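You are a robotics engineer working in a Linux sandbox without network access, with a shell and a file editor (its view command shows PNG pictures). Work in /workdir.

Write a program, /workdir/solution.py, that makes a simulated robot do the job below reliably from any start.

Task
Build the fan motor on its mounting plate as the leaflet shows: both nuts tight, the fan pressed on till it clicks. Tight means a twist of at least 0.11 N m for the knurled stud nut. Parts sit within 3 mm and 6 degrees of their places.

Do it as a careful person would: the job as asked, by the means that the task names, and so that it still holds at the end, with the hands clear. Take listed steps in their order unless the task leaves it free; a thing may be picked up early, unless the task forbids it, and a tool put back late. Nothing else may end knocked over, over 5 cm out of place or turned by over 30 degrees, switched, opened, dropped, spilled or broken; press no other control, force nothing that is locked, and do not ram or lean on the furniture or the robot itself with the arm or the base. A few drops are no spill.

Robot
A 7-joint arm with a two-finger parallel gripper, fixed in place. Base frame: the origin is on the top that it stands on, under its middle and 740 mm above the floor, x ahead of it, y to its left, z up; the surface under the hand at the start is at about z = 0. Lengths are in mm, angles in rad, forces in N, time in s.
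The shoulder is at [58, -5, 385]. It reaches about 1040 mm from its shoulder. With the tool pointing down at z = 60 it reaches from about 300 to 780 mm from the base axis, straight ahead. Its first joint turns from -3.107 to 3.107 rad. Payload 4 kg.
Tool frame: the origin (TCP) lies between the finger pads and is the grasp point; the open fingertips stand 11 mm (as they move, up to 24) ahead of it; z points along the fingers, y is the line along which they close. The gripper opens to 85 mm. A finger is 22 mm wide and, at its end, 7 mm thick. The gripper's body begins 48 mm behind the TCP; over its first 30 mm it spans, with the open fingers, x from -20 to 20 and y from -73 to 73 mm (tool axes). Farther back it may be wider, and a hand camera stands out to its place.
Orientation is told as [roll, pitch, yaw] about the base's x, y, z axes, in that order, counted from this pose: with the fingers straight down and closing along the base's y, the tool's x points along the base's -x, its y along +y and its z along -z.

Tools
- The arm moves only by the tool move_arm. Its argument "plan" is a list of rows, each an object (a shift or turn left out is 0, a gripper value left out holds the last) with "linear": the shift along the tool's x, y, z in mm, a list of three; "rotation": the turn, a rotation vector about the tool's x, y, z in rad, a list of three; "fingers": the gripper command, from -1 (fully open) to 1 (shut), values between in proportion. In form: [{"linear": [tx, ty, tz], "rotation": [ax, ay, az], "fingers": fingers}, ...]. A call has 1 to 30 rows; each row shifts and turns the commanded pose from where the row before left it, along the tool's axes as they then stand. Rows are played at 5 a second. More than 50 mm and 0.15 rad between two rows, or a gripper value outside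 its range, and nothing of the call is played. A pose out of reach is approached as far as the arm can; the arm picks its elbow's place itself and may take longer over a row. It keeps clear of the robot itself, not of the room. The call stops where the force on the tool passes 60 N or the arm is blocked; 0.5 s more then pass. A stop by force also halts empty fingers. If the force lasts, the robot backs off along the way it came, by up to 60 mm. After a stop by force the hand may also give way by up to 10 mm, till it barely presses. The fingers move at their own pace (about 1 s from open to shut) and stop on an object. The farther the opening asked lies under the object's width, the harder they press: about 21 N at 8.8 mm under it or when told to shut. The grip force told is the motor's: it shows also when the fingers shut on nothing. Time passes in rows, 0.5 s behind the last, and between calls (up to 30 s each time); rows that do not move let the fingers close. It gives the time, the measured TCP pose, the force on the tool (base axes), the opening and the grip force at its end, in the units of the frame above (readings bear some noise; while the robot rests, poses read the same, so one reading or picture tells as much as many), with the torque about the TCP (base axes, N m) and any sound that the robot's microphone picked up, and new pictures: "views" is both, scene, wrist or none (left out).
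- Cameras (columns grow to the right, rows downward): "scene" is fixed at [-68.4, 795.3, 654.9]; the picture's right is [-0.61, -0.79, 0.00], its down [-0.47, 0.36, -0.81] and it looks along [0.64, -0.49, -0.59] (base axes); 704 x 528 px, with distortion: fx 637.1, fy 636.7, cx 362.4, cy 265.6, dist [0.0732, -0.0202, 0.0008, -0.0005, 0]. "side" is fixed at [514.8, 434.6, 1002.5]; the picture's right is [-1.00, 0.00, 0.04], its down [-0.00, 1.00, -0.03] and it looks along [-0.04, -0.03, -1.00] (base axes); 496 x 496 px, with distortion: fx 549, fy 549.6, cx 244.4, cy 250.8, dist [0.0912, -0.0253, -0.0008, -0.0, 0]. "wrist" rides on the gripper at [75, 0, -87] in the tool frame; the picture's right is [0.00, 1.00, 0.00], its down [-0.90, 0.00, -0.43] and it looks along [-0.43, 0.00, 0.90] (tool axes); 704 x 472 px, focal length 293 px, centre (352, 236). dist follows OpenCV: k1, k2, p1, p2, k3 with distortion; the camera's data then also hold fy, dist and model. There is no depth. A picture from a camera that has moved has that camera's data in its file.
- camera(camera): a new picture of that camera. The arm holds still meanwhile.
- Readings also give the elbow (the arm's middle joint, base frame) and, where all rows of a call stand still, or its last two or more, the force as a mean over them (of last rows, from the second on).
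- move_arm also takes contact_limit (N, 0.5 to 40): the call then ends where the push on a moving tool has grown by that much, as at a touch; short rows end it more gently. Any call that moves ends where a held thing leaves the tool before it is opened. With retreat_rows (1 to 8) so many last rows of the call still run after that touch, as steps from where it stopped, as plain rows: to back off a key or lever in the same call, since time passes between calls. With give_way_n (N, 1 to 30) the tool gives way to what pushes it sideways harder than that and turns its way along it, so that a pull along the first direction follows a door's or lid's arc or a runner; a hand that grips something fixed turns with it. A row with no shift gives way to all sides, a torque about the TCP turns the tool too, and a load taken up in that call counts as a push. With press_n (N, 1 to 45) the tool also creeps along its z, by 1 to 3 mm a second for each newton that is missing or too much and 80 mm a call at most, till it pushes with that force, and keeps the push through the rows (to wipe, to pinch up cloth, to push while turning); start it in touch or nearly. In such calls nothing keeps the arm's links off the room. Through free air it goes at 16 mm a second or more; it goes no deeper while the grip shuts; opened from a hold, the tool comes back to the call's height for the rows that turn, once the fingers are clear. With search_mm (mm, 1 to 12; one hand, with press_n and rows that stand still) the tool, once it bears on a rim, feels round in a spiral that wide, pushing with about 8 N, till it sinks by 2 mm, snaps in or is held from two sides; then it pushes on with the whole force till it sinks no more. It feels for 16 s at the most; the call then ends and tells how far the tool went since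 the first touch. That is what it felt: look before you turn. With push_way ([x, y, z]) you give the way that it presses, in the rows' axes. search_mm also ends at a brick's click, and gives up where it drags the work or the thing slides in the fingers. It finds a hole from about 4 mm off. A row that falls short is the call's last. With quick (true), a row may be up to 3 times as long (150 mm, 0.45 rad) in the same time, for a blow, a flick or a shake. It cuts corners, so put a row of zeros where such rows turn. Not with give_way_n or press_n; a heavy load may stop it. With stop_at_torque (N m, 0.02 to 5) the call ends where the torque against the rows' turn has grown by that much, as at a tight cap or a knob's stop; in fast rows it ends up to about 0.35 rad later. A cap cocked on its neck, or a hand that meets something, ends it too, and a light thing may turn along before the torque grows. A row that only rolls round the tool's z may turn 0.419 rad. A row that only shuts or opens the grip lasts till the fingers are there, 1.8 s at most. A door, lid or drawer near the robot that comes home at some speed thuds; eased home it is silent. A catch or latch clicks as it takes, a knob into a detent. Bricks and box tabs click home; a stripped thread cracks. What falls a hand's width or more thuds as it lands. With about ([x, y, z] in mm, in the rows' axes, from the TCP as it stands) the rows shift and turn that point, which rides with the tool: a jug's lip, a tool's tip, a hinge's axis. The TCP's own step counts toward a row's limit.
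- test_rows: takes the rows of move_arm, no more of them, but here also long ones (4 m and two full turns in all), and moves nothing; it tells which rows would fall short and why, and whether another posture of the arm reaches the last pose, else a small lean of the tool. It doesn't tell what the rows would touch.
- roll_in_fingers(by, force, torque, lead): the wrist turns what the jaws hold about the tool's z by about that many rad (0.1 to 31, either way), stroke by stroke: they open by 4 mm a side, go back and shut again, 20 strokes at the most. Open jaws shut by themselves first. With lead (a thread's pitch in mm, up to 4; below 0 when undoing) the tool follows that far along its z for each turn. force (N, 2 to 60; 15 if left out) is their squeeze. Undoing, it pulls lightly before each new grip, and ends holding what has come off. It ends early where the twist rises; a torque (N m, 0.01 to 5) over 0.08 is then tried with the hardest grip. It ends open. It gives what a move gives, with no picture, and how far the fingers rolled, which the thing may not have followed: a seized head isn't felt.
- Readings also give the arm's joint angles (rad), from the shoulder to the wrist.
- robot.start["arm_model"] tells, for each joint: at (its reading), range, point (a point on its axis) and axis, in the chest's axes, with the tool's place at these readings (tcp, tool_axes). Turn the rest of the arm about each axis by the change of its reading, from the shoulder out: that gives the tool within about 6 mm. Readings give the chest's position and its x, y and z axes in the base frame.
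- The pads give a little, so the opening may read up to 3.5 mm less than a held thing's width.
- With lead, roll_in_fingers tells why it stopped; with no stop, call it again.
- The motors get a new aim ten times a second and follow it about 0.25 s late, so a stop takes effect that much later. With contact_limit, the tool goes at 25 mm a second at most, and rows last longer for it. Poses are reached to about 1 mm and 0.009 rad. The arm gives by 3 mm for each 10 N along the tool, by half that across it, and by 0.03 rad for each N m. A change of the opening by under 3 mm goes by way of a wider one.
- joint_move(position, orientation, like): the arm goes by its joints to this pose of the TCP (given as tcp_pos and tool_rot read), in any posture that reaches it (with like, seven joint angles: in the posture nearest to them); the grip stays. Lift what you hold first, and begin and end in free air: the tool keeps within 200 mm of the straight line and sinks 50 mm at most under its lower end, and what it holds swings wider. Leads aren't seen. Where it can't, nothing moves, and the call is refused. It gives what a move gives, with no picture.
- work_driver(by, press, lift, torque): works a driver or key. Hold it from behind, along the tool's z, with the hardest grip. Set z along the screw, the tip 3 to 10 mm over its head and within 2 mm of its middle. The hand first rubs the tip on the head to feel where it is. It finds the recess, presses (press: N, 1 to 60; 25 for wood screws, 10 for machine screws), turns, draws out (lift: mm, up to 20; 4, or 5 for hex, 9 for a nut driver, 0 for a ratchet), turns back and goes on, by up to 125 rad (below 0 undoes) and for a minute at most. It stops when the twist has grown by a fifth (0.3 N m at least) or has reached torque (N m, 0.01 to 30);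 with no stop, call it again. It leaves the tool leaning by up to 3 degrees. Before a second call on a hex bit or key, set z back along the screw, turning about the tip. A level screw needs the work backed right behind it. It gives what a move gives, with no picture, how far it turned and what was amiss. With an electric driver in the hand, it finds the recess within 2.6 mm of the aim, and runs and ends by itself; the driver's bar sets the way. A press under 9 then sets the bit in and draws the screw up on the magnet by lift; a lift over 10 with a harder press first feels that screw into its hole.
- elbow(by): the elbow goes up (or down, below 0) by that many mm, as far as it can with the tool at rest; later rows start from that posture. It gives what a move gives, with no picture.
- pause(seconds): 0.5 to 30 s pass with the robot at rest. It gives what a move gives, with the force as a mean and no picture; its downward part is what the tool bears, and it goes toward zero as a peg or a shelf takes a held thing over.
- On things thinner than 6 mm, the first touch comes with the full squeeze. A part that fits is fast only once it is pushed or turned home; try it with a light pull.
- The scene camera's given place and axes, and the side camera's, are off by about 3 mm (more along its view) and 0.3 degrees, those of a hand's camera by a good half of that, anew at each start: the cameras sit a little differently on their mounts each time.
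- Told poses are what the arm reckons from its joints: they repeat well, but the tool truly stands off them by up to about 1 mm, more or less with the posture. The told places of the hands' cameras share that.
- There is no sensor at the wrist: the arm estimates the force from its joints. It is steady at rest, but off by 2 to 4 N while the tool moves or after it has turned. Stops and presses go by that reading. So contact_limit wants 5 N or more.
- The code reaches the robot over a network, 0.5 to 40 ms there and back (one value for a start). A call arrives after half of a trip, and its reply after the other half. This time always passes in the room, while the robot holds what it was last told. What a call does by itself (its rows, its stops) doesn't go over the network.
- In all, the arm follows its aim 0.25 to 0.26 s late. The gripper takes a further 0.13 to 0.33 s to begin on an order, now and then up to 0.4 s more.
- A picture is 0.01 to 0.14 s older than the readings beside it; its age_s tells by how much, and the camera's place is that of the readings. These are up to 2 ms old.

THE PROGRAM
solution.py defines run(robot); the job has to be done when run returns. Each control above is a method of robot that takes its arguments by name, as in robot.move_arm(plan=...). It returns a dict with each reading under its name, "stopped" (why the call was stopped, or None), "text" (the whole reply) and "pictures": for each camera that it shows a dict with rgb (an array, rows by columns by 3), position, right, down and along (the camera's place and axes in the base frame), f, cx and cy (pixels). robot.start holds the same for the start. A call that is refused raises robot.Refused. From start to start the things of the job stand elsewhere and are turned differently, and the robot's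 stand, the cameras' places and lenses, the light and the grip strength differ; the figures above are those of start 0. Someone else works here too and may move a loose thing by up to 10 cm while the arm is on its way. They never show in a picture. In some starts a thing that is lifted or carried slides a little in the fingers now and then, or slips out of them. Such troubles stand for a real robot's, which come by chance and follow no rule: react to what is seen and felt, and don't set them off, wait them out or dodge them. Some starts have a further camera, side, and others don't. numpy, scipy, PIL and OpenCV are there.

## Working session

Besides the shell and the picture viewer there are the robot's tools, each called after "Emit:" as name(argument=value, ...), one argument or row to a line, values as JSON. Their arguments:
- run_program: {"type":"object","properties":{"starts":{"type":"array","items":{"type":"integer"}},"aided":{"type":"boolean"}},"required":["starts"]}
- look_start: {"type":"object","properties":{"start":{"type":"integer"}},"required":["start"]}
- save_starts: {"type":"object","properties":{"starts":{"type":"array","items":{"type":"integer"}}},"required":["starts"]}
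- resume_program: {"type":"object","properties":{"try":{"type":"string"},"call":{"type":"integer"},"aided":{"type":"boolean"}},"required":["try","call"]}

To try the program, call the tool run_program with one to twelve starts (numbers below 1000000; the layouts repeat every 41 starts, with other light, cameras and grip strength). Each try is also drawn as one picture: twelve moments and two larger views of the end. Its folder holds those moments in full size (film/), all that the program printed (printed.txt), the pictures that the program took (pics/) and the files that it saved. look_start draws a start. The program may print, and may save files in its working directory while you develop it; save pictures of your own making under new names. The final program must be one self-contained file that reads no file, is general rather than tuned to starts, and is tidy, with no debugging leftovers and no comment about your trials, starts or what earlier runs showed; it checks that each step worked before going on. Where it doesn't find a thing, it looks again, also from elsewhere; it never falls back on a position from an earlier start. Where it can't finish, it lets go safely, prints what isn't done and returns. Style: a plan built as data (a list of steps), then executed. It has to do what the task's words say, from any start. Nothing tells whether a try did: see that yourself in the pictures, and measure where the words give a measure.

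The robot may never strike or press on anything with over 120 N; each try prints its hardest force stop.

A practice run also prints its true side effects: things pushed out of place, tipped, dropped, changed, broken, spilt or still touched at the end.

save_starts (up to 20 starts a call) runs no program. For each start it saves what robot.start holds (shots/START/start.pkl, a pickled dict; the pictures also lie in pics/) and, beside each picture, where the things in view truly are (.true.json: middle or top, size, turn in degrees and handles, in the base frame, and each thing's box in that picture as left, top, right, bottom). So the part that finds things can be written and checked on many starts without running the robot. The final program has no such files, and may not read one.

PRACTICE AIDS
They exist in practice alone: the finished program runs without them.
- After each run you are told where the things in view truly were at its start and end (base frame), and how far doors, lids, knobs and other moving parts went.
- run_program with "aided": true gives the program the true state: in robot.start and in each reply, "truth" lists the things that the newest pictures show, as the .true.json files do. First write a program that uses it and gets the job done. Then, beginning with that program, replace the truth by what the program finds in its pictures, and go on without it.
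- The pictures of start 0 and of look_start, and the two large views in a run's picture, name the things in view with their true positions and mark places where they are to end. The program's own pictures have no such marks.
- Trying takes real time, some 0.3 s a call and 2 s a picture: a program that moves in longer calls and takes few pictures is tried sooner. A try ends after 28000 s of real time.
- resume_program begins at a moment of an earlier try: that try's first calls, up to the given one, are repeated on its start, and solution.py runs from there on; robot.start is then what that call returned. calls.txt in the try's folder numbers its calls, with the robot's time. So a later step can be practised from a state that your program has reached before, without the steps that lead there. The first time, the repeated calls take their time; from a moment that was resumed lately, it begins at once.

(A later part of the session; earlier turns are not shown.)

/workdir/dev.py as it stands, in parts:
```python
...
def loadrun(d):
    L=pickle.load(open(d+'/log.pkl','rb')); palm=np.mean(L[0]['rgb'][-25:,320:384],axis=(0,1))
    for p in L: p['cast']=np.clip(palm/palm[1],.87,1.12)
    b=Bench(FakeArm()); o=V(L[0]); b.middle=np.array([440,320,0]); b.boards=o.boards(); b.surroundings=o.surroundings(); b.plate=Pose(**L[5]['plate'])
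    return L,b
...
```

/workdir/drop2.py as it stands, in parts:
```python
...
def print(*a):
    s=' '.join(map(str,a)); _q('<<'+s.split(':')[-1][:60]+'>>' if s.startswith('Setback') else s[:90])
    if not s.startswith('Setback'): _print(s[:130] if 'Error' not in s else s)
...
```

Emit:
run_program(
  starts=[35,36,37,38,39,40,41,42,43,44,45,46],
  aided=true,
)

```text
start 35: the program ran to its end; ended at 605 s after 404 calls; force stops 0; side effects: none; picture: runs/024_start35/film.png
truly, at the start (base frame, mm): bearing bracket middle [729.0, 371.0, 19.0], turned -174.0 degrees; bearing bracket middle [626.0, 360.0, 19.0], turned -174.0 degrees; stud spacer middle [358.0, 303.0, 15.0], turned -173.0 degrees; stud spacer middle [317.0, 298.0, 15.0], turned -173.0 degrees; stud spacer middle [352.0, 349.0, 15.0], turned -173.0 degrees; stud spacer middle [311.0, 344.0, 15.0], turned -173.0 degrees; laminated motor frame middle [737.0, 282.0, 17.0], turned -174.0 degrees; field coil middle [638.0, 270.0, 24.0], turned -168.0 degrees; rotor middle [208.0, 394.0, 63.0], turned -173.0 degrees; knurled stud nut middle [335.0, 408.0, 14.0], turned -173.0 degrees; knurled stud nut middle [283.0, 401.0, 14.0], turned -173.0 degrees; fan middle [226.0, 307.0, 21.0], turned -173.0 degrees; motor leaflet middle [462.0, 76.0, 133.0], turned 178.0 degrees; motor mounting plate middle [490.0, 320.0, 52.0], turned 180.0 degrees; core board middle [684.0, 310.0, 8.0], turned -174.0 degrees
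truly, at the end (base frame, mm): bearing bracket middle [686.0, 418.0, 9.0], turned -118.0 degrees; bearing bracket middle [491.0, 304.0, 30.0], turned -180.0 degrees; stud spacer middle [520.0, 304.0, 41.0], turned -162.0 degrees; stud spacer middle [519.0, 304.0, 73.0], turned -173.0 degrees; stud spacer middle [461.0, 304.0, 41.0], turned -173.0 degrees; stud spacer middle [461.0, 304.0, 73.0], turned -172.0 degrees; laminated motor frame middle [490.0, 319.0, 57.0], turned -180.0 degrees; field coil middle [490.0, 346.0, 57.0], turned 180.0 degrees; rotor middle [490.0, 304.0, 73.0], turned -172.0 degrees; knurled stud nut middle [335.0, 408.0, 14.0], turned -173.0 degrees; knurled stud nut middle [283.0, 401.0, 14.0], turned -173.0 degrees; fan middle [226.0, 307.0, 21.0], turned -173.0 degrees; rotor board middle [272.0, 347.0, 12.0], turned -173.0 degrees; motor mounting plate middle [490.0, 320.0, 52.0], turned 180.0 degrees; motor leaflet middle [462.0, 76.0, 133.0], turned 178.0 degrees; core board middle [684.0, 310.0, 8.0], turned -174.0 degrees
Stopped, as no bearing bracket is to be seen where the hand can take it. Not done: mount the upper bracket, mount the first nut, t

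start 36: the program ran to its end; ended at 718 s after 443 calls; force stops 0; side effects: none; picture: runs/024_start36/film.png
truly, at the start (base frame, mm): bearing bracket middle [707.0, 384.0, 19.0], turned -177.0 degrees; bearing bracket middle [603.0, 379.0, 19.0], turned -177.0 degrees; stud spacer middle [291.0, 276.0, 15.0], turned 172.0 degrees; stud spacer middle [249.0, 282.0, 15.0], turned 172.0 degrees; stud spacer middle [297.0, 323.0, 15.0], turned 172.0 degrees; stud spacer middle [256.0, 329.0, 15.0], turned 172.0 degrees; laminated motor frame middle [709.0, 294.0, 17.0], turned -177.0 degrees; field coil middle [609.0, 288.0, 24.0], turned -171.0 degrees; rotor middle [169.0, 403.0, 63.0], turned 172.0 degrees; knurled stud nut middle [296.0, 384.0, 14.0], turned 172.0 degrees; knurled stud nut middle [244.0, 391.0, 14.0], turned 172.0 degrees; fan middle [165.0, 315.0, 21.0], turned 172.0 degrees; rotor board middle [219.0, 342.0, 12.0], turned 172.0 degrees; motor mounting plate middle [440.0, 320.0, 52.0], turned 180.0 degrees
truly, at the end (base frame, mm): bearing bracket middle [440.0, 303.0, 84.0], turned -180.0 degrees; bearing bracket middle [440.0, 304.0, 30.0], turned -180.0 degrees; stud spacer middle [411.0, 303.0, 41.0], turned 172.0 degrees; stud spacer middle [411.0, 304.0, 73.0], turned 172.0 degrees; stud spacer middle [469.0, 304.0, 41.0], turned 172.0 degrees; stud spacer middle [469.0, 303.0, 73.0], turned 172.0 degrees; laminated motor frame middle [440.0, 319.0, 57.0], turned -180.0 degrees; field coil middle [440.0, 346.0, 57.0], turned -180.0 degrees; rotor middle [440.0, 303.0, 73.0], turned 101.0 degrees; knurled stud nut middle [469.0, 304.0, 99.0], turned 150.0 degrees; knurled stud nut middle [411.0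, 304.0, 99.0], turned 149.0 degrees; fan middle [438.0, 303.0, 127.0], turned 180.0 degrees; motor mounting plate middle [440.0, 320.0, 52.0], turned -180.0 degrees; motor leaflet middle [457.0, 51.0, 133.0], turned 175.0 degrees; core board middle [658.0, 326.0, 8.0], turned -177.0 degrees; rotor board middle [219.0, 342.0, 12.0], turned 172.0 degrees
The motor is built: both nuts are tight and the fan has clicked on.

start 37: the program ran to its end; ended at 690 s after 395 calls; force stops 0; side effects: none; picture: runs/024_start37/film.png
truly, at the start (base frame, mm): bearing bracket middle [700.0, 382.0, 19.0], turned -179.0 degrees; bearing bracket middle [596.0, 381.0, 19.0], turned -179.0 degrees; stud spacer middle [328.0, 257.0, 15.0], turned -178.0 degrees; stud spacer middle [286.0, 256.0, 15.0], turned -178.0 degrees; stud spacer middle [327.0, 304.0, 15.0], turned -178.0 degrees; stud spacer middle [285.0, 303.0, 15.0], turned -178.0 degrees; laminated motor frame middle [699.0, 292.0, 17.0], turned -179.0 degrees; field coil middle [599.0, 290.0, 24.0], turned -173.0 degrees; rotor middle [187.0, 362.0, 63.0], turned -178.0 degrees; knurled stud nut middle [315.0, 364.0, 14.0], turned -178.0 degrees; knurled stud nut middle [263.0, 362.0, 14.0], turned -178.0 degrees; fan middle [198.0, 274.0, 21.0], turned -178.0 degrees; rotor board middle [247.0, 310.0, 12.0], turned -178.0 degrees
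truly, at the end (base frame, mm): bearing bracket middle [694.0, 384.0, 19.0], turned -178.0 degrees; bearing bracket middle [440.0, 304.0, 30.0], turned 180.0 degrees; stud spacer middle [412.0, 304.0, 41.0], turned -179.0 degrees; stud spacer middle [280.0, 187.0, 6.0], turned 84.0 degrees; stud spacer middle [469.0, 304.0, 41.0], turned -176.0 degrees; stud spacer middle [469.0, 304.0, 73.0], turned -177.0 degrees; laminated motor frame middle [440.0, 320.0, 57.0], turned -180.0 degrees; field coil middle [440.0, 346.0, 57.0], turned -180.0 degrees; rotor middle [440.0, 304.0, 73.0], turned -178.0 degrees; knurled stud nut middle [315.0, 364.0, 14.0], turned -178.0 degrees; knurled stud nut middle [263.0, 363.0, 14.0], turned -178.0 degrees; fan middle [198.0, 275.0, 21.0], turned -178.0 degrees; motor mounting plate middle [440.0, 320.0, 52.0], turned 180.0 degrees; rotor board middle [247.0, 310.0, 12.0], turned -178.0 degrees; motor leaflet middle [466.0, 65.0, 133.0], turned 174.0 degrees; core board middle [644.0, 326.0, 8.0], turned -178.0 degrees
Stopped, as no spacer is to be seen where the hand can take it. Not done: mount the second upper spacer, mount the upper bracket,

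start 38: the program ran to its end; ended at 909 s after 376 calls; force stops 0; side effects: none; picture: runs/024_start38/film.png
truly, at the start (base frame, mm): bearing bracket middle [707.0, 381.0, 19.0], turned -166.0 degrees; bearing bracket middle [606.0, 357.0, 19.0], turned -166.0 degrees; stud spacer middle [306.0, 274.0, 15.0], turned -178.0 degrees; stud spacer middle [264.0, 273.0, 15.0], turned -178.0 degrees; stud spacer middle [304.0, 321.0, 15.0], turned -178.0 degrees; stud spacer middle [262.0, 320.0, 15.0], turned -178.0 degrees; laminated motor frame middle [727.0, 293.0, 17.0], turned -166.0 degrees; field coil middle [630.0, 269.0, 24.0], turned -160.0 degrees; rotor middle [164.0, 378.0, 63.0], turned -178.0 degrees; knurled stud nut middle [292.0, 381.0, 14.0], turned -178.0 degrees; knurled stud nut middle [240.0, 379.0, 14.0], turned -178.0 degrees; fan middle [175.0, 290.0, 21.0], turned -178.0 degrees; motor mounting plate middle [440.0, 320.0, 52.0], turned 180.0 degrees; motor leaflet middle [460.0, 64.0, 133.0], turned -174.0 degrees; rotor board middle [224.0, 326.0, 12.0], turned -178.0 degrees; core board middle [670.0, 315.0, 8.0], turned -166.0 degrees
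truly, at the end (base frame, mm): bearing bracket middle [707.0, 381.0, 19.0], turned -166.0 degrees; bearing bracket middle [440.0, 304.0, 30.0], turned -180.0 degrees; stud spacer middle [411.0, 304.0, 41.0], turned -178.0 degrees; stud spacer middle [264.0, 273.0, 15.0], turned -178.0 degrees; stud spacer middle [470.0, 304.0, 41.0], turned -178.0 degrees; stud spacer middle [262.0, 320.0, 15.0], turned -178.0 degrees; laminated motor frame middle [441.0, 320.0, 57.0], turned 180.0 degrees; field coil middle [441.0, 346.0, 57.0], turned 180.0 degrees; rotor middle [160.0, 322.0, 24.0], turned 176.0 degrees; knurled stud nut middle [292.0, 381.0, 14.0], turned -178.0 degrees; knurled stud nut middle [240.0, 379.0, 14.0], turned -178.0 degrees; fan middle [173.0, 286.0, 21.0], turned 179.0 degrees; core board middle [670.0, 315.0, 8.0], turned -166.0 degrees; motor mounting plate middle [440.0, 320.0, 52.0], turned 180.0 degrees; motor leaflet middle [460.0, 64.0, 133.0], turned -174.0 degrees
Stopped, as no rotor is to be seen where the hand can take it. Not done: mount the rotor, mount the first upper spacer, mount the

start 39: the program ran to its end; ended at 838 s after 502 calls; force stops 0; side effects: none; picture: runs/024_start39/film.png
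truly, at the start (base frame, mm): bearing bracket middle [742.0, 380.0, 19.0], turned 169.0 degrees; bearing bracket middle [640.0, 400.0, 19.0], turned 169.0 degrees; stud spacer middle [335.0, 278.0, 15.0], turned -171.0 degrees; stud spacer middle [294.0, 272.0, 15.0], turned -171.0 degrees; stud spacer middle [328.0, 325.0, 15.0], turned -171.0 degrees; stud spacer middle [286.0, 318.0, 15.0], turned -171.0 degrees; laminated motor frame middle [722.0, 292.0, 17.0], turned 169.0 degrees; field coil middle [624.0, 311.0, 24.0], turned 175.0 degrees; rotor middle [182.0, 364.0, 63.0], turned -171.0 degrees; knurled stud nut middle [308.0, 382.0, 14.0], turned -171.0 degrees; knurled stud nut middle [257.0, 374.0, 14.0], turned -171.0 degrees; fan middle [203.0, 278.0, 21.0], turned -171.0 degrees; motor leaflet middle [440.0, 89.0, 133.0], turned 179.0 degrees; motor mounting plate middle [440.0, 320.0, 52.0], turned 180.0 degrees; core board middle [680.0, 335.0, 8.0], turned 169.0 degrees; rotor board middle [247.0, 320.0, 12.0], turned -171.0 degrees
truly, at the end (base frame, mm): bearing bracket middle [440.0, 304.0, 84.0], turned -180.0 degrees; bearing bracket middle [440.0, 304.0, 30.0], turned 0.0 degrees; stud spacer middle [469.0, 304.0, 41.0], turned -171.0 degrees; stud spacer middle [469.0, 303.0, 73.0], turned -158.0 degrees; stud spacer middle [412.0, 303.0, 41.0], turned 3.0 degrees; stud spacer middle [412.0, 304.0, 73.0], turned -159.0 degrees; laminated motor frame middle [440.0, 319.0, 57.0], turned 180.0 degrees; field coil middle [441.0, 345.0, 57.0], turned -180.0 degrees; rotor middle [440.0, 304.0, 73.0], turned -169.0 degrees; knurled stud nut middle [469.0, 304.0, 99.0], turned -161.0 degrees; knurled stud nut middle [411.0, 304.0, 99.0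], turned -171.0 degrees; fan middle [438.0, 304.0, 127.0], turned 179.0 degrees; motor mounting plate middle [440.0, 320.0, 52.0], turned -180.0 degrees; motor leaflet middle [440.0, 89.0, 133.0], turned 179.0 degrees; rotor board middle [247.0, 320.0, 12.0], turned -171.0 degrees; core board middle [680.0, 335.0, 8.0], turned 169.0 degrees
The motor is built: both nuts are tight and the fan has clicked on.

start 40: the program ran to its end; ended at 943 s after 556 calls; force stops 0; side effects: none; picture: runs/024_start40/film.png
truly, at the start (base frame, mm): bearing bracket middle [749.0, 368.0, 19.0], turned 160.0 degrees; bearing bracket middle [651.0, 404.0, 19.0], turned 160.0 degrees; stud spacer middle [310.0, 306.0, 15.0], turned -168.0 degrees; stud spacer middle [269.0, 298.0, 15.0], turned -168.0 degrees; stud spacer middle [300.0, 352.0, 15.0], turned -168.0 degrees; stud spacer middle [259.0, 344.0, 15.0], turned -168.0 degrees; laminated motor frame middle [716.0, 284.0, 17.0], turned 160.0 degrees; field coil middle [622.0, 318.0, 24.0], turned 166.0 degrees; rotor middle [152.0, 384.0, 63.0], turned -168.0 degrees; knurled stud nut middle [278.0, 409.0, 14.0], turned -168.0 degrees; knurled stud nut middle [227.0, 398.0, 14.0], turned -168.0 degrees; fan middle [178.0, 300.0, 21.0], turned -168.0 degrees; motor leaflet middle [436.0, 78.0, 133.0], turned -179.0 degrees; motor mounting plate middle [440.0, 320.0, 52.0], turned 180.0 degrees; core board middle [681.0, 333.0, 8.0], turned 160.0 degrees
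truly, at the end (base frame, mm): bearing bracket middle [441.0, 304.0, 84.0], turned -180.0 degrees; bearing bracket middle [441.0, 304.0, 30.0], turned 180.0 degrees; stud spacer middle [469.0, 304.0, 41.0], turned -168.0 degrees; stud spacer middle [412.0, 304.0, 41.0], turned -168.0 degrees; stud spacer middle [412.0, 304.0, 73.0], turned -170.0 degrees; stud spacer middle [470.0, 304.0, 73.0], turned -169.0 degrees; laminated motor frame middle [440.0, 320.0, 57.0], turned -180.0 degrees; field coil middle [440.0, 345.0, 57.0], turned -180.0 degrees; rotor middle [441.0, 304.0, 73.0], turned -168.0 degrees; knurled stud nut middle [469.0, 304.0, 99.0], turned -168.0 degrees; knurled stud nut middle [411.0, 304.0, 99.0], turned -175.0 degrees; fan middle [438.0, 304.0, 127.0], turned 179.0 degrees; motor mounting plate middle [440.0, 320.0, 52.0], turned 180.0 degrees; motor leaflet middle [436.0, 78.0, 133.0], turned -179.0 degrees; rotor board middle [220.0, 344.0, 12.0], turned -168.0 degrees; core board middle [681.0, 333.0, 8.0], turned 160.0 degrees
The motor is built: both nuts are tight and the fan has clicked on.

start 41: the program ran to its end; ended at 815 s after 433 calls; force stops 0; side effects: none; picture: runs/024_start41/film.png
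truly, at the start (base frame, mm): bearing bracket middle [712.0, 361.0, 19.0], turned 162.0 degrees; bearing bracket middle [613.0, 393.0, 19.0], turned 162.0 degrees; stud spacer middle [305.0, 256.0, 15.0], turned 164.0 degrees; stud spacer middle [265.0, 267.0, 15.0], turned 164.0 degrees; stud spacer middle [318.0, 301.0, 15.0], turned 164.0 degrees; stud spacer middle [278.0, 312.0, 15.0], turned 164.0 degrees; laminated motor frame middle [683.0, 276.0, 17.0], turned 162.0 degrees; field coil middle [587.0, 306.0, 24.0], turned 168.0 degrees; rotor middle [203.0, 398.0, 63.0], turned 164.0 degrees; knurled stud nut middle [325.0, 361.0, 14.0], turned 164.0 degrees; knurled stud nut middle [275.0, 376.0, 14.0], turned 164.0 degrees; fan middle [186.0, 312.0, 21.0], turned 164.0 degrees; motor leaflet middle [444.0, 63.0, 133.0], turned -178.0 degrees
truly, at the end (base frame, mm): bearing bracket middle [712.0, 361.0, 19.0], turned 162.0 degrees; bearing bracket middle [440.0, 304.0, 30.0], turned 180.0 degrees; stud spacer middle [411.0, 304.0, 41.0], turned 176.0 degrees; stud spacer middle [265.0, 268.0, 15.0], turned 164.0 degrees; stud spacer middle [469.0, 304.0, 41.0], turned 168.0 degrees; stud spacer middle [278.0, 313.0, 15.0], turned 164.0 degrees; laminated motor frame middle [441.0, 320.0, 57.0], turned 180.0 degrees; field coil middle [440.0, 346.0, 57.0], turned 180.0 degrees; rotor middle [440.0, 304.0, 73.0], turned 161.0 degrees; knurled stud nut middle [325.0, 362.0, 14.0], turned 164.0 degrees; knurled stud nut middle [275.0, 376.0, 14.0], turned 164.0 degrees; fan middle [176.0, 290.0, 21.0], turned 157.0 degrees; motor mounting plate middle [440.0, 320.0, 52.0], turned 180.0 degrees; rotor board middle [243.0, 331.0, 12.0], turned 164.0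 degrees; motor leaflet middle [444.0, 63.0, 133.0], turned -178.0 degrees; core board middle [646.0, 324.0, 8.0], turned 162.0 degrees
Stopped, as every attempt went wrong. Not done: mount the first upper spacer, mount the second upper spacer, mount the upper brack

start 42: the program ran to its end; ended at 658 s after 395 calls; force stops 0; side effects: none; picture: runs/024_start42/film.png
truly, at the start (base frame, mm): bearing bracket middle [712.0, 375.0, 19.0], turned 173.0 degrees; bearing bracket middle [609.0, 387.0, 19.0], turned 173.0 degrees; stud spacer middle [311.0, 255.0, 15.0], turned 168.0 degrees; stud spacer middle [270.0, 264.0, 15.0], turned 168.0 degrees; stud spacer middle [321.0, 301.0, 15.0], turned 168.0 degrees; stud spacer middle [279.0, 310.0, 15.0], turned 168.0 degrees; laminated motor frame middle [699.0, 286.0, 17.0], turned 173.0 degrees; field coil middle [600.0, 297.0, 24.0], turned 179.0 degrees; rotor middle [198.0, 390.0, 63.0], turned 168.0 degrees; knurled stud nut middle [323.0, 362.0, 14.0], turned 168.0 degrees; knurled stud nut middle [272.0, 372.0, 14.0], turned 168.0 degrees; fan middle [188.0, 302.0, 21.0], turned 168.0 degrees; rotor board middle [244.0, 325.0, 12.0], turned 168.0 degrees; motor mounting plate middle [440.0, 320.0, 52.0], turned 180.0 degrees; motor leaflet middle [469.0, 90.0, 133.0], turned 176.0 degrees
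truly, at the end (base frame, mm): bearing bracket middle [440.0, 304.0, 84.0], turned -180.0 degrees; bearing bracket middle [440.0, 304.0, 30.0], turned -180.0 degrees; stud spacer middle [412.0, 304.0, 41.0], turned 169.0 degrees; stud spacer middle [411.0, 304.0, 73.0], turned 169.0 degrees; stud spacer middle [470.0, 304.0, 41.0], turned 169.0 degrees; stud spacer middle [469.0, 304.0, 73.0], turned 169.0 degrees; laminated motor frame middle [440.0, 320.0, 57.0], turned 180.0 degrees; field coil middle [441.0, 346.0, 57.0], turned 180.0 degrees; rotor middle [440.0, 304.0, 73.0], turned 169.0 degrees; knurled stud nut middle [469.0, 304.0, 99.0], turned 169.0 degrees; knurled stud nut middle [411.0, 304.0, 99.0], turned 169.0 degrees; fan middle [438.0, 304.0, 127.0], turned -180.0 degrees; motor mounting plate middle [440.0, 320.0, 52.0], turned 180.0 degrees; motor leaflet middle [469.0, 90.0, 133.0], turned 176.0 degrees; rotor board middle [244.0, 325.0, 12.0], turned 168.0 degrees; core board middle [654.0, 326.0, 8.0], turned 173.0 degrees
The motor is built: both nuts are tight and the fan has clicked on.

start 43: the program ran to its end; ended at 573 s after 420 calls; force stops 0; side effects: none; picture: runs/024_start43/film.png
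truly, at the start (base frame, mm): bearing bracket middle [745.0, 319.0, 19.0], turned 178.0 degrees; bearing bracket middle [641.0, 322.0, 19.0], turned 178.0 degrees; stud spacer middle [387.0, 214.0, 15.0], turned -178.0 degrees; stud spacer middle [345.0, 213.0, 15.0], turned -178.0 degrees; stud spacer middle [385.0, 261.0, 15.0], turned -178.0 degrees; stud spacer middle [343.0, 260.0, 15.0], turned -178.0 degrees; laminated motor frame middle [740.0, 229.0, 17.0], turned 178.0 degrees; field coil middle [640.0, 231.0, 24.0], turned -176.0 degrees; rotor middle [245.0, 319.0, 63.0], turned -178.0 degrees; knurled stud nut middle [373.0, 321.0, 14.0], turned -178.0 degrees; knurled stud nut middle [321.0, 319.0, 14.0], turned -178.0 degrees; fan middle [256.0, 231.0, 21.0], turned -178.0 degrees; motor mounting plate middle [490.0, 270.0, 52.0], turned -180.0 degrees; motor leaflet middle [467.0, 4.0, 133.0], turned -176.0 degrees; rotor board middle [305.0, 267.0, 12.0], turned -178.0 degrees; core board middle [691.0, 265.0, 8.0], turned 178.0 degrees
truly, at the end (base frame, mm): bearing bracket middle [491.0, 254.0, 30.0], turned -180.0 degrees; bearing bracket middle [639.0, 323.0, 19.0], turned 178.0 degrees; stud spacer middle [461.0, 254.0, 41.0], turned -178.0 degrees; stud spacer middle [335.0, 189.0, 15.0], turned 116.0 degrees; stud spacer middle [519.0, 254.0, 41.0], turned -178.0 degrees; stud spacer middle [519.0, 254.0, 73.0], turned -177.0 degrees; laminated motor frame middle [490.0, 270.0, 57.0], turned -180.0 degrees; field coil middle [490.0, 296.0, 57.0], turned -180.0 degrees; rotor middle [490.0, 254.0, 73.0], turned -176.0 degrees; knurled stud nut middle [373.0, 321.0, 14.0], turned -178.0 degrees; knurled stud nut middle [321.0, 319.0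, 14.0], turned -178.0 degrees; fan middle [256.0, 231.0, 21.0], turned -178.0 degrees; core board middle [691.0, 265.0, 8.0], turned 178.0 degrees; motor mounting plate middle [490.0, 270.0, 52.0], turned -180.0 degrees
Stopped, as no spacer is to be seen where the hand can take it. Not done: mount the second upper spacer, mount the upper bracket,

start 44: the program ran to its end; ended at 626 s after 387 calls; force stops 0; side effects: none; picture: runs/024_start44/film.png
truly, at the start (base frame, mm): bearing bracket middle [729.0, 355.0, 19.0], turned -169.0 degrees; bearing bracket middle [627.0, 335.0, 19.0], turned -169.0 degrees; stud spacer middle [355.0, 197.0, 15.0], turned 176.0 degrees; stud spacer middle [313.0, 199.0, 15.0], turned 176.0 degrees; stud spacer middle [358.0, 243.0, 15.0], turned 176.0 degrees; stud spacer middle [317.0, 246.0, 15.0], turned 176.0 degrees; laminated motor frame middle [744.0, 266.0, 17.0], turned -169.0 degrees; field coil middle [646.0, 246.0, 24.0], turned -163.0 degrees; rotor middle [225.0, 314.0, 63.0], turned 176.0 degrees; knurled stud nut middle [352.0, 304.0, 14.0], turned 176.0 degrees; knurled stud nut middle [301.0, 307.0, 14.0], turned 176.0 degrees; fan middle [227.0, 226.0, 21.0], turned 176.0 degrees; motor leaflet middle [464.0, 38.0, 133.0], turned -179.0 degrees; motor mounting plate middle [490.0, 270.0, 52.0], turned 180.0 degrees; rotor board middle [279.0, 257.0, 12.0], turned 176.0 degrees; core board middle [689.0, 290.0, 8.0], turned -169.0 degrees
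truly, at the end (base frame, mm): bearing bracket middle [729.0, 355.0, 19.0], turned -169.0 degrees; bearing bracket middle [490.0, 254.0, 30.0], turned 0.0 degrees; stud spacer middle [461.0, 254.0, 41.0], turned 176.0 degrees; stud spacer middle [313.0, 200.0, 15.0], turned 176.0 degrees; stud spacer middle [519.0, 254.0, 41.0], turned 176.0 degrees; stud spacer middle [316.0, 247.0, 15.0], turned 176.0 degrees; laminated motor frame middle [491.0, 270.0, 57.0], turned 180.0 degrees; field coil middle [490.0, 296.0, 57.0], turned 0.0 degrees; rotor middle [490.0, 254.0, 73.0], turned -166.0 degrees; knurled stud nut middle [352.0, 304.0, 14.0], turned 176.0 degrees; knurled stud nut middle [314.0, 311.0, 14.0], turned -179.0 degrees; fan middle [227.0, 226.0, 21.0], turned 176.0 degrees; rotor board middle [279.0, 257.0, 12.0], turned 176.0 degrees; motor leaflet middle [464.0, 38.0, 133.0], turned -179.0 degrees; motor mounting plate middle [490.0, 270.0, 52.0], turned 180.0 degrees
Stopped, as every attempt went wrong. Not done: mount the first upper spacer, mount the second upper spacer, mount the upper brack

start 45: the program ran to its end; ended at 818 s after 514 calls; force stops 0; side effects: none; picture: runs/024_start45/film.png
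truly, at the start (base frame, mm): bearing bracket middle [708.0, 412.0, 19.0], turned -170.0 degrees; bearing bracket middle [606.0, 394.0, 19.0], turned -170.0 degrees; stud spacer middle [325.0, 285.0, 15.0], turned -169.0 degrees; stud spacer middle [284.0, 277.0, 15.0], turned -169.0 degrees; stud spacer middle [316.0, 331.0, 15.0], turned -169.0 degrees; stud spacer middle [275.0, 323.0, 15.0], turned -169.0 degrees; laminated motor frame middle [722.0, 324.0, 17.0], turned -170.0 degrees; field coil middle [624.0, 305.0, 24.0], turned -164.0 degrees; rotor middle [169.0, 365.0, 63.0], turned -169.0 degrees; knurled stud nut middle [294.0, 388.0, 14.0], turned -169.0 degrees; knurled stud nut middle [243.0, 378.0, 14.0], turned -169.0 degrees; fan middle [194.0, 280.0, 21.0], turned -169.0 degrees; motor leaflet middle [450.0, 58.0, 133.0], turned -174.0 degrees; motor mounting plate middle [440.0, 320.0, 52.0], turned 180.0 degrees; core board middle [667.0, 348.0, 8.0], turned -170.0 degrees; rotor board middle [236.0, 323.0, 12.0], turned -169.0 degrees
truly, at the end (base frame, mm): bearing bracket middle [440.0, 304.0, 30.0], turned 180.0 degrees; bearing bracket middle [554.0, 359.0, 20.0], turned -171.0 degrees; stud spacer middle [368.0, 311.0, 6.0], turned 42.0 degrees; stud spacer middle [411.0, 304.0, 41.0], turned -174.0 degrees; stud spacer middle [469.0, 304.0, 41.0], turned -168.0 degrees; stud spacer middle [469.0, 304.0, 73.0], turned -169.0 degrees; laminated motor frame middle [440.0, 320.0, 57.0], turned 180.0 degrees; field coil middle [441.0, 346.0, 57.0], turned 180.0 degrees; rotor middle [440.0, 304.0, 73.0], turned -169.0 degrees; knurled stud nut middle [296.0, 383.0, 14.0], turned -170.0 degrees; knurled stud nut middle [245.0, 374.0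, 14.0], turned -170.0 degrees; fan middle [193.0, 277.0, 21.0], turned -170.0 degrees; motor mounting plate middle [440.0, 320.0, 52.0], turned 180.0 degrees; rotor board middle [236.0, 320.0, 12.0], turned -170.0 degrees; core board middle [656.0, 347.0, 8.0], turned -167.0 degrees
Stopped, as no spacer is to be seen where the hand can take it. Not done: mount the second upper spacer, mount the upper bracket,

start 46: the program ran to its end; ended at 797 s after 483 calls; force stops 0; side effects: none; picture: runs/024_start46/film.png
truly, at the start (base frame, mm): bearing bracket middle [677.0, 354.0, 19.0], turned -176.0 degrees; bearing bracket middle [573.0, 347.0, 19.0], turned -176.0 degrees; stud spacer middle [306.0, 258.0, 15.0], turned 172.0 degrees; stud spacer middle [264.0, 264.0, 15.0], turned 172.0 degrees; stud spacer middle [312.0, 305.0, 15.0], turned 172.0 degrees; stud spacer middle [270.0, 310.0, 15.0], turned 172.0 degrees; laminated motor frame middle [682.0, 265.0, 17.0], turned -176.0 degrees; field coil middle [582.0, 256.0, 24.0], turned -170.0 degrees; rotor middle [183.0, 384.0, 63.0], turned 172.0 degrees; knurled stud nut middle [310.0, 365.0, 14.0], turned 172.0 degrees; knurled stud nut middle [259.0, 372.0, 14.0], turned 172.0 degrees; fan middle [179.0, 296.0, 21.0], turned 172.0 degrees; motor leaflet middle [438.0, 65.0, 133.0], turned -179.0 degrees; core board middle [629.0, 295.0, 8.0], turned -176.0 degrees
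truly, at the end (base frame, mm): bearing bracket middle [440.0, 304.0, 84.0], turned 180.0 degrees; bearing bracket middle [440.0, 304.0, 30.0], turned -180.0 degrees; stud spacer middle [411.0, 303.0, 41.0], turned 173.0 degrees; stud spacer middle [411.0, 304.0, 73.0], turned 161.0 degrees; stud spacer middle [469.0, 304.0, 41.0], turned 172.0 degrees; stud spacer middle [469.0, 304.0, 73.0], turned 172.0 degrees; laminated motor frame middle [440.0, 319.0, 57.0], turned 180.0 degrees; field coil middle [440.0, 345.0, 57.0], turned 180.0 degrees; rotor middle [440.0, 304.0, 73.0], turned 164.0 degrees; knurled stud nut middle [469.0, 304.0, 99.0], turned 162.0 degrees; knurled stud nut middle [411.0, 304.0, 99.0], turned -121.0 degrees; fan middle [437.0, 304.0, 127.0], turned -180.0 degrees; motor mounting plate middle [440.0, 320.0, 52.0], turned 180.0 degrees; motor leaflet middle [438.0, 65.0, 133.0], turned -179.0 degrees; core board middle [629.0, 295.0, 8.0], turned -176.0 degrees; rotor board middle [235.0, 323.0, 12.0], turned 172.0 degrees
The motor is built: both nuts are tight and the fan has clicked on.
```

```bash
cd /workdir && cat > dsum.py <<'E'
import sys,glob,re
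for d in sorted(glob.glob(f'runs/{sys.argv[1]}*')):
    L=open(d+'/sum.txt').read().split('\n')
    bad={l.split()[1] for l in L if '<<' in l or 'Stopped' in l}
    print('==',d[5:],'SEARCH',sum('SEARCH' in l for l in L))
    last=None
    for l in L:
        if len(l.split())>1 and l.split()[1] in bad:
            l=re.sub(r' P(0\.[6-9]\d)\([^ ]* [^ ]*','',l); l=re.sub(r'(A0.\d\d|H0.\d\d)\((-?[01]\.\d) (-?[01]\.\d) (-?[01]\.\d)\)',r'\1',l); l=re.sub('Stopped.*','STOP',l); l=l.replace('<< dropped.>>','').replace('The motor is built: both nuts are tight and the fan has clicked on.','')
            k=l.split(' ',1)[1]
            if k!=last: print('  ',l[:230])
            last=k
E
python3 dsum.py 024
```

```text
== 024_start35 SEARCH 0
   107 1spacer A0.83 DROP[358 302 167] 
   135 1spacer A0.32X A0.84 H0.81s-0.8 F1 
   277 4coil A0.61 DROP[564 307 182] 
   296 4coil A0.64 H0.53s-0.3 F1 
   383 6spacer A0.90 DROP[317 297 151] 
   409 6spacer A0.79 H0.81s0.0 F1 
   496 8bracket A0.74 DROP[588 330 162] 
   515 8bracket A0.75X A0.71X A0.72X STOP
== 024_start36 SEARCH 0
   195 3frame A0.73 DROP[575 288 166] 
   217 3frame A0.72 H0.71s-1.1 F1 
   295 5rotor A0.88 DROP[169 402 211] 
   323 5rotor A0.79 H0.69s-1.1 F1 
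   506 9nut A0.65 DROP[363 351 167] 
   533 9nut A0.63 H0.78s-0.7 F1 
   576 11nut A0.80 DROP[380 318 166] 
   604 11nut S0.22 -0.3 A0.75 H0.81s-0.6 F1 
   650 13fan A0.72(1.4 -3.5 0.0) DROP[303 307 178] 
   674 13fan A0.59(1.8 -3.4 0.0) H0.76(1.5 -3.4 1.1)s-1.3 F1 
== 024_start37 SEARCH 1
   239 4coil A0.59 DROP[481 332 181] 
   259 4coil S0.33 0.5 A0.58 H0.72s3.1 F1 
   402 7spacer A0.69 DROP[287 256 166] 
   428 7spacer A0.41X A0.31X A0.22X A0.27X A0.50(104.3 86.0 -26.5)T89 << the fingers did not close on it as they should.>>
   497 7spacer A0.33X A0.42X A0.41X A0.43(101.4 85.5 -26.5)T89 << the fingers did not close on it as they should.>>
   566 7spacer A0.27X A0.39X A0.32X A0.34X A0.30X A0.36X A0.30X A0.36X A0.33X A0.23X A0.38X STOP
== 024_start38 SEARCH 0
   271 5rotor A0.88(0.7 2.0 -0.0) DROP[164 380 226] 
   299 5rotor A0.43(2.5 3.3 -9.9)T13 << the fingers did not close on it as they should.>>
   350 5rotor A0.53T89 << the fingers met something beside it.>>
   380 5rotor A0.49T89 << the fingers met something beside it.>>
   413 5rotor A0.50T89 << the fingers met something beside it.>>
   445 5rotor A0.40X A0.15X A0.20X A0.45(280.0 -17.7 38.9)T4 << the fingers did not close on it as they should.>>
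   594 5rotor A0.29X A0.52(279.7 -17.0 44.3)T10 << the fingers did not close on it as they should.>>
   716 5rotor A0.37X A0.29X A0.18X A0.36X A0.18X A0.29X A0.24X A0.31X STOP
== 024_start39 SEARCH 0
   40 0bracket A0.80 DROP[640 401 161] 
   85 0bracket A0.84 H0.72s-0.9 F1 
   182 2spacer A0.81 DROP[328 325 151] 
   210 2spacer A0.50(2.0 0.6 0.0) H0.61s-1.7 F0  S0.73 -0.3
   356 5rotor A0.84 DROP[183 364 225] 
   385 5rotor A0.84 H0.79s-0.3 F1 
   446 6spacer A0.75 DROP[403 292 166] 
   475 6spacer S0.30 -0.7 A0.82 H0.67s-0.8 F1 
   523 7spacer A0.58 DROP[287 318 151] 
   550 7spacer A0.78 H0.67s-0.8 F1 
   597 8bracket A0.80(2.1 -0.1 0.0) DROP[741 380 162] 
   615 8bracket A0.67 H0.67s-0.2 F1 
   654 9nut A0.80 DROP[371 352 166] 
   682 9nut A0.87 H0.73s-0.7 F1 
   770 13fan A0.79 DROP[304 288 177] 
   793 13fan A0.77 H0.70s-0.6 F1 
== 024_start40 SEARCH 0
   154 2spacer A0.82 DROP[401 305 166] 
   184 2spacer S0.23 -0.3 A0.68 << the fingers met something beside it.>>
   243 2spacer A0.79 H0.94s-0.8 F1 
   288 3frame A0.62(1.2 -2.2 0.0) DROP[617 277 165] 
   310 3frame A0.68 H0.73s-0.9 F1 
   353 4coil A0.66(1.2 -2.4 0.0) DROP[623 314 182] 
   371 4coil A0.73(0.5 -2.9 0.5)T89 shortinf DOWN short14.0 short42.2 short38.5 short49.1 short31.7 << it had to be put down for a better grip.>>
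   419 4coil A0.63T89 short22.8 DOWN << it had to be put down for a better grip.>>
   491 4coil A0.73 H0.67s-0.4 F1 
   694 8bracket A0.59(1.3 -2.2 0.0) DROP[552 326 160] 
   722 8bracket A0.68(1.2 -2.5 0.0) H0.64s-0.5 F1 
   804 11nut A0.83 DROP[321 349 167] 
   832 11nut A0.68(2.1 -1.1 0.0) H0.90s-0.5 F1 
   878 13fan A0.77 DROP[272 299 178] 
   902 13fan A0.73 H0.72s-0.4 F1 
== 024_start41 SEARCH 0
   156 2spacer A0.83 DROP[306 254 167] 
   183 2spacer A0.77 H0.75s-0.9 F1 
   267 4coil A0.66 DROP[450 341 181] 
   286 4coil S0.38 0.6 A0.81T89 shortinf DOWN shortinf shortinf shortinf shortinf << it had to be put down for a better grip.>>
   332 4coil A0.80T89 short22.8 DOWN << it had to be put down for a better grip.>>
   389 4coil A0.70 H0.73s0.6 F1 
   437 5rotor A0.87 DROP[285 363 226] 
   467 5rotor A0.35X A0.68T95 shortinf DOWN << it had to be put down for a better grip.>>
   632 5rotor A0.37X A0.44T89 H0.68s-0.3 F1 
   765 6spacer << the arm was held up on its way.>>
   810 6spacer << the arm was held up on its way.>> STOP
== 024_start42 SEARCH 0
   202 3frame A0.80 DROP[697 268 151] 
   221 3frame A0.64 H0.72s-1.0 F1 
   352 6spacer A0.84 DROP[279 309 151] 
   380 6spacer A0.85 H0.73s-0.1 F1 
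   590 13fan A0.80 DROP[190 301 163] 
   614 13fan A0.77 H0.72(2.4 -1.8 0.1)s-0.6 F1 
== 024_start43 SEARCH 0
   39 0bracket A0.78 DROP[641 322 145] 
   87 0bracket A0.80 short11.5 H0.69s-1.1 F0  S0.88 0.7
   375 7spacer A0.70 DROP[345 213 114] 
   401 7spacer A0.61(1.8 -0.2 -5.0)T93 << the fingers met something beside it.>>
   421 7spacer A0.52(2.4 -0.1 -8.5)T89 << the fingers met something beside it.>>
   444 7spacer A0.47(2.5 0.0 -8.5)T89 << the fingers met something beside it.>>
   468 7spacer A0.30X A0.63X A0.46X A0.35X A0.29X A0.49X A0.54X A0.38X A0.45X A0.45X A0.66X A0.26X A0.38X STOP
== 024_start44 SEARCH 2
   40 0bracket A0.78 DROP[500 258 162] 
   88 0bracket S0.12 -0.4 A0.83T6 H0.73s-0.5 F1 
   271 4coil A0.59 DROP[608 258 182] 
   290 4coil A0.41X A0.65 H0.76s-0.6 F1 
   367 5rotor A0.83 DROP[318 293 225] 
   396 5rotor A0.31X A0.43T89 short6.5 << the arm was held up on its way.>>
   508 5rotor H0.38(1.1 0.1 -4.1)s0.0 SEARCH << it does not go onto its place.>>
   547 5rotor H0.56s-1.3 SEARCH F1 
   573 6spacer << the arm was held up on its way.>>
   622 6spacer << the arm was held up on its way.>> STOP
== 024_start45 SEARCH 0
   39 0bracket A0.77 DROP[503 339 161] 
   86 0bracket A0.74 short12.3 H0.75s-0.8 F0  S0.90 0.8
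   124 1spacer A0.81 DROP[432 299 165] 
   153 1spacer S0.45 -0.3 A0.70 H0.89s-0.5 F1 
   204 2spacer A0.89 << it slipped out of the fingers.>>
   232 2spacer S0.28 -0.4 A0.72 H0.89s-0.2 F1 
   404 6spacer A0.85 DROP[431 308 166] 
   434 6spacer S0.28 -0.2 A0.79 H0.89s-0.6 F1 
   481 7spacer A0.57X A0.45(111.3 95.7 -26.5)T89 << the fingers did not close on it as they should.>>
   507 7spacer A0.57X A0.54X A0.43(148.1 102.1 -29.2)T89 << the fingers did not close on it as they should.>>
   540 7spacer << the arm was held up on its way.>>
   549 7spacer A0.55X A0.59X A0.53X << the arm was held up on its way.>>
   584 7spacer << the arm was held up on its way.>>
   592 7spacer A0.55X A0.48X A0.46(146.0 100.8 -26.5)T89 << the fingers did not close on it as they should.>>
   633 7spacer A0.46(104.1 91.4 -26.5)T89 << the fingers did not close on it as they should.>>
   655 7spacer A0.57X A0.43(101.0 91.3 -26.5)T89 << the fingers did not close on it as they should.>>
   708 7spacer A0.38X A0.42X A0.28X A0.31X A0.28X A0.29X A0.29X A0.37X A0.38X STOP
== 024_start46 SEARCH 0
   45 0bracket A0.79 DROP[440 303 162] 
   95 0bracket S0.17 -0.6 A0.79 H0.73s-1.1 F1 
   268 4coil A0.60 DROP[494 311 181] 
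   287 4coil S0.30 0.4 A0.60 H0.72s-0.7 F1 
   332 5rotor A0.83 DROP[182 384 226] 
   362 5rotor A0.89 H0.72s-0.9 F1 
   468 7spacer A0.67 DROP[373 293 165] 
   495 7spacer A0.75 H0.79s-1.1 F1 
   580 9nut A0.87 DROP[310 364 113] 
   608 9nut A0.82 H0.84s-0.9 F1 
   653 11nut A0.88 DROP[297 354 167] 
   683 11nut A0.63T89 H0.74s0.1 F1 
   728 13fan A0.77 DROP[234 297 179] 
   752 13fan A0.77(0.0 -3.1 0.0) H0.78(-0.0 -2.5 0.7)s-1.0 F1 
```

```bash
cd /workdir && cat mont.py; cat > t25.py <<'E'
from dev import *
ims=[]
for s,tag,k in ((35,'8bracket',3),(37,'7spacer',2),(38,'5rotor',3),(43,'7spacer',3),(45,'7spacer',0),(45,'7spacer',3)):
    L,b=loadrun(f'runs/024_start{s}'); P=[p for p in L if p['name'].startswith(tag)]
    p=P[k]; im=np.ascontiguousarray(p['rgb'][:,:,::-1]); cv2.putText(im,f"{s} {p['name']} {p['tcp'].astype(int)}",(5,460),0,.6,(0,255,255),1); ims.append(im)
cv2.imwrite('v/a.png',np.vstack([np.hstack(ims[i:i+2]) for i in (0,2,4)]))
E
python3 t25.py; for s in 41 44; do awk '/===== 6spacer/{f=1} f' runs/024_start$s/trace.txt | head -5 | cut -c1-420; done; grep -B3 "stopped\|out of reach" runs/024_start45/trace.txt | tail -32 | cut -c1-330
```

```text
import sys,cv2,numpy as np
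def mont(files,out,cols=3,w=None):
    ims=[cv2.imread(f) if isinstance(f,str) else f for f in files]
    if w: ims=[cv2.resize(i,(w,int(i.shape[0]*w/i.shape[1])),interpolation=cv2.INTER_AREA if w<i.shape[1] else cv2.INTER_CUBIC) for i in ims]
    H=max(i.shape[0] for i in ims);W=max(i.shape[1] for i in ims)
    rows=(len(ims)+cols-1)//cols
    M=np.zeros((rows*H,cols*W,3),np.uint8)
    for k,i in enumerate(ims):
        M[k//cols*H:k//cols*H+i.shape[0],k%cols*W:k%cols*W+i.shape[1]]=i
    cv2.imwrite(out,M)
if __name__=='__main__':
    mont(sys.argv[4:],sys.argv[1],int(sys.argv[2]),int(sys.argv[3]) or None)
===== 6spacer_mount
384 768.1 27  [395.2, 317.2, 164.4] [0.011, -0.434, -1.36] e [97.4  4.9 -0.6] F [1.7, 2.6, -1.2] [-0.35, 0.29, -0.17] w 85.2 0.2 ['out of reach, approached as far as the arm can: row 11 (row 11: joint 6, 7 at its end (1 is at the shoulder); short by 3.0 mm and 0.07 rad)']
385 769.2 17 {'contact_limit': 20} [390.4, 315.0, 166.4] [0.016, -0.422, -1.337] e [92.6  2.7  1.4] F [-0.3, -0.7, -0.7] [0.14, -0.07, -0.11] w 85.2 0.1 ['out of reach, approached as far as the arm can: row 3 (row 3: joint 6, 7 at its end (1 is at the shoulder); short by 4.0 mm and 0.07 rad)']
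386 770.0 1  [390.3, 315.0, 166.3] [0.016, -0.422, -1.337] e [-0.1  0.  -0.1] F [0.0, -0.9, -0.6] [0.16, -0.1, -0.09] w 85.2 0.1 
387 770.7 1  [390.3, 315.0, 166.2] [0.016, -0.422, -1.337] e [-0.1  0.  -0.2] F [-0.3, -0.9, -0.5] [0.17, -0.16, -0.07] w 85.2 0.1 
===== 6spacer_mount
337 578.3 30  [409.1, 248.3, 166.2] [0.004, -0.284, -1.353] e [72.7  2.1  1.2] F [2.8, 2.5, -1.2] [-0.39, 0.29, -0.5] w 85.3 0.1 ['out of reach, approached as far as the arm can: row 22 (row 22: joint 6, 7 at its end (1 is at the shoulder); short by 5.0 mm and 0.122 rad)']
338 579.0 9  [407.3, 248.4, 165.9] [0.0, -0.283, -1.344] e [-1.8  0.1 -0.3] F [1.5, 2.2, -0.4] [-0.35, 0.04, -0.45] w 85.3 0.1 ['out of reach, approached as far as the arm can: row 1 (row 1: joint 6, 7 at its end (1 is at the shoulder); short by 4.0 mm and 0.07 rad)']
339 580.4 17 {'contact_limit': 20} [403.1, 246.6, 167.1] [0.009, -0.277, -1.321] e [66.7  0.4  2.1] F [1.9, -1.2, 0.7] [0.16, 0.3, -0.04] w 85.3 0.3 ['out of reach, approached as far as the arm can: row 4 (row 4: joint 6, 7 at its end (1 is at the shoulder); short by 2.0 mm and 0.07 rad)']
340 581.1 1  [402.7, 245.7, 167.1] [0.009, -0.277, -1.321] e [-0.4 -0.9  0. ] F [0.5, -1.4, 0.6] [0.15, 0.11, 0.06] w 85.3 0.0 
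181 309.4 7  [438.7, 302.6, 127.0] [-0.002, -0.056, -0.005] e [-0.1 -0.3 -0.2] F [-0.1, 0.5, -3.4] [-0.01, -0.03, -0.02] w 41.9 37.8 
182 312.4 12 {'contact_limit': 10} [438.7, 302.8, 79.3] [-0.003, -0.056, -0.005] e [-0.1 -0.1  0.1] F [-1.3, 1.3, -4.4] [-0.19, 0.03, 0.01] w 41.9 38.0 
183 314.6 9 {'contact_limit': 10} [438.8, 302.8, 76.5] [0.009, -0.059, -0.005] e [ 0.  -0.1  5.8] F [-0.1, -0.6, -3.9] [0.12, 0.02, 0.04] w 41.9 37.1 ["stopped in row 9: the force on the tool changed by as much as was asked; the commanded pose now lies on the row's line, as far along as the tool got"]
184 316.4 6 {'contact_limit': 10} [438.5, 303.3, 76.7] [0.0, -0.059, -0.004] e [-0.3  0.4  6. ] F [-0.1, -0.2, -3.3] [0.1, -0.02, -0.08] w 41.9 37.3 ["stopped in row 6: the force on the tool changed by as much as was asked; the commanded pose now lies on the row's line, as far along as the tool got"]
--
207 343.8 12 {'contact_limit': 10} [439.6, 345.5, 102.8] [0.0, 0.002, 0.004] e [-0.2 -0.2 -0.3] F [0.7, -0.8, -2.1] [0.14, 0.12, 0.0] w 26.0 37.9 
208 345.7 7  [439.8, 345.7, 96.2] [0.0, 0.002, 0.004] e [-0.   0.   0.1] F [0.2, -0.5, -2.2] [0.06, 0.0, 0.02] w 26.0 37.4 
209 346.8 3 {'contact_limit': 10} [439.6, 345.6, 86.9] [0.0, 0.002, 0.004] e [-0.2 -0.1  0.8] F [-0.2, 0.1, -2.2] [0.02, -0.08, -0.02] w 26.0 38.1 
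210 349.2 9 {'contact_limit': 10} [439.5, 345.8, 84.3] [-0.005, 0.004, 0.004] e [-0.3  0.1  6.7] F [-0.1, -0.2, -3.2] [-0.05, 0.04, 0.05] w 26.0 37.8 ["stopped in row 9: the force on the tool changed by as much as was asked; the commanded pose now lies on the row's line, as far along as the tool got"]
211 351.0 7 {'contact_limit': 10} [439.6, 346.0, 84.0] [-0.01, 0.003, 0.002] e [-0.2  0.3  6.4] F [0.0, -0.2, -2.0] [-0.01, -0.02, -0.01] w 26.0 37.4 ["stopped in row 6: the force on the tool changed by as much as was asked; the commanded pose now lies on the row's line, as far along as the tool got"]
--
236 392.6 1 {'contact_limit': 10} [440.0, 303.8, 122.7] [0.005, -0.002, -0.005] e [0.2 0.1 0.4] F [-0.1, 0.1, -1.3] [-0.01, -0.03, 0.02] w 5.9 37.2 
237 394.6 7  [440.0, 304.1, 115.8] [0.005, 0.0, -0.005] e [0.2 0.4 0.5] F [-0.4, 0.0, -1.5] [0.02, -0.1, 0.0] w 5.9 36.6 
238 395.5 2 {'contact_limit': 10} [440.3, 303.9, 109.6] [0.005, 0.0, -0.005] e [0.5 0.2 0.3] F [0.7, 0.4, -1.7] [-0.1, 0.12, 0.09] w 5.9 36.7 
239 398.1 9 {'contact_limit': 10} [439.9, 304.1, 105.9] [0.005, -0.002, -0.005] e [0.1 0.4 5.1] F [-0.8, -0.5, 0.8] [0.06, -0.13, -0.06] w 5.9 37.0 ["stopped in row 9: the force on the tool changed by as much as was asked; the commanded pose now lies on the row's line, as far along as the tool got"]
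240 400.1 6 {'contact_limit': 10} [440.1, 304.3, 105.9] [-0.001, -0.002, -0.002] e [0.3 0.6 5.1] F [-0.2, 0.0, 0.1] [-0.09, 0.01, -0.02] w 5.9 37.1 ["stopped in row 6: the force on the tool changed by as much as was asked; the commanded pose now lies on the row's line, as far along as the tool got"]
--
337 540.1 5  [619.1, 394.6, 165.2] [0.0, 0.897, -1.365] e [-0.6  0.2  0.2] F [0.1, 0.3, -2.3] [0.31, 0.03, -0.14] w 10.8 0.0 
===== 7spacer_mount
338 541.2 3  [619.8, 394.3, 200.3] [0.002, 0.897, -1.365] e [ 0.3 -0.2  0.3] F [0.6, 2.2, -0.4] [-0.1, -0.02, 0.09] w 10.8 0.0 
339 543.8 21  [626.1, 393.9, 199.9] [0.011, 0.519, -0.787] e [-13.   -0.7  -0.1] F [-1.0, 0.8, -1.0] [0.08, -0.05, 0.14] w 84.9 0.0 ['out of reach, approached as far as the arm can: row 10 (row 10: joint 4 at its end (1 is at the shoulder); short by 4.0 mm and 0.122 rad)']
--
363 573.3 11  [634.9, 404.2, 164.4] [-0.002, 0.003, 0.0] e [-0.1  0.  -0.6] F [-0.5, 0.0, -1.4] [-0.04, -0.03, -0.07] w 84.9 0.1 
364 pic 7spacer_mount#58
367 578.6 18  [616.7, 397.0, 164.8] [-0.003, 0.646, -1.246] e [-0.3 -0.  -0.2] F [0.4, 1.2, -1.3] [-0.03, 0.06, -0.24] w 23.2 0.0 
368 579.8 5  [623.2, 400.6, 137.8] [0.04, 0.631, -1.209] e [ 6.2  3.6 68.7] F [0.8, 0.8, -2.5] [0.13, 0.1, -0.21] w 23.2 0.1 ['the forearm leant on something, up to 44 N', 'hardest press of base, trunk or arm so far: 63 N', 'stops so far: 1', 'stopped in row 4: the arm was blocked (upper arm on something outside); the commanded 
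--
372 583.8 3  [622.5, 400.9, 162.8] [0.035, 0.639, -1.213] e [-0.7  0.3 -2.2] F [0.9, 1.5, -2.9] [0.03, 0.03, -0.19] w 27.9 0.0 ['hardest press of base, trunk or arm so far: 63 N', 'stops so far: 1']
===== 7spacer_mount
373 584.9 3  [623.2, 401.0, 199.0] [0.036, 0.637, -1.211] e [ 0.3  0.3 -1. ] F [1.1, 0.9, -2.3] [0.12, 0.1, -0.16] w 27.9 0.1 ['hardest press of base, trunk or arm so far: 63 N', 'stops so far: 1']
374 587.8 18  [630.1, 400.4, 198.6] [0.023, 0.347, -0.667] e [-12.4  -0.5  -1.4] F [-0.4, 0.4, -1.7] [0.02, -0.06, -0.24] w 85.2 0.1 ['out of reach, approached as far as the arm can: row 9 (row 9: joint 4 at its end (1 is at the shoulder); short by 4.0 mm and 0.122 rad)', 'hardest press of base, trunk or arm so far: 63 N', 'stop
375 589.1 9 {'contact_limit': 20} [629.2, 399.3, 198.1] [0.026, 0.307, -0.592] e [-13.3  -1.6  -1.9] F [0.5, -0.5, -0.6] [0.01, 0.07, 0.04] w 85.2 0.1 ['out of reach, approached as far as the arm can: row 3 (row 3: joint 4 at its end (1 is at the shoulder); short by 4.0 mm and 0.105 rad)', 'hardest press of base, trunk or arm so
```

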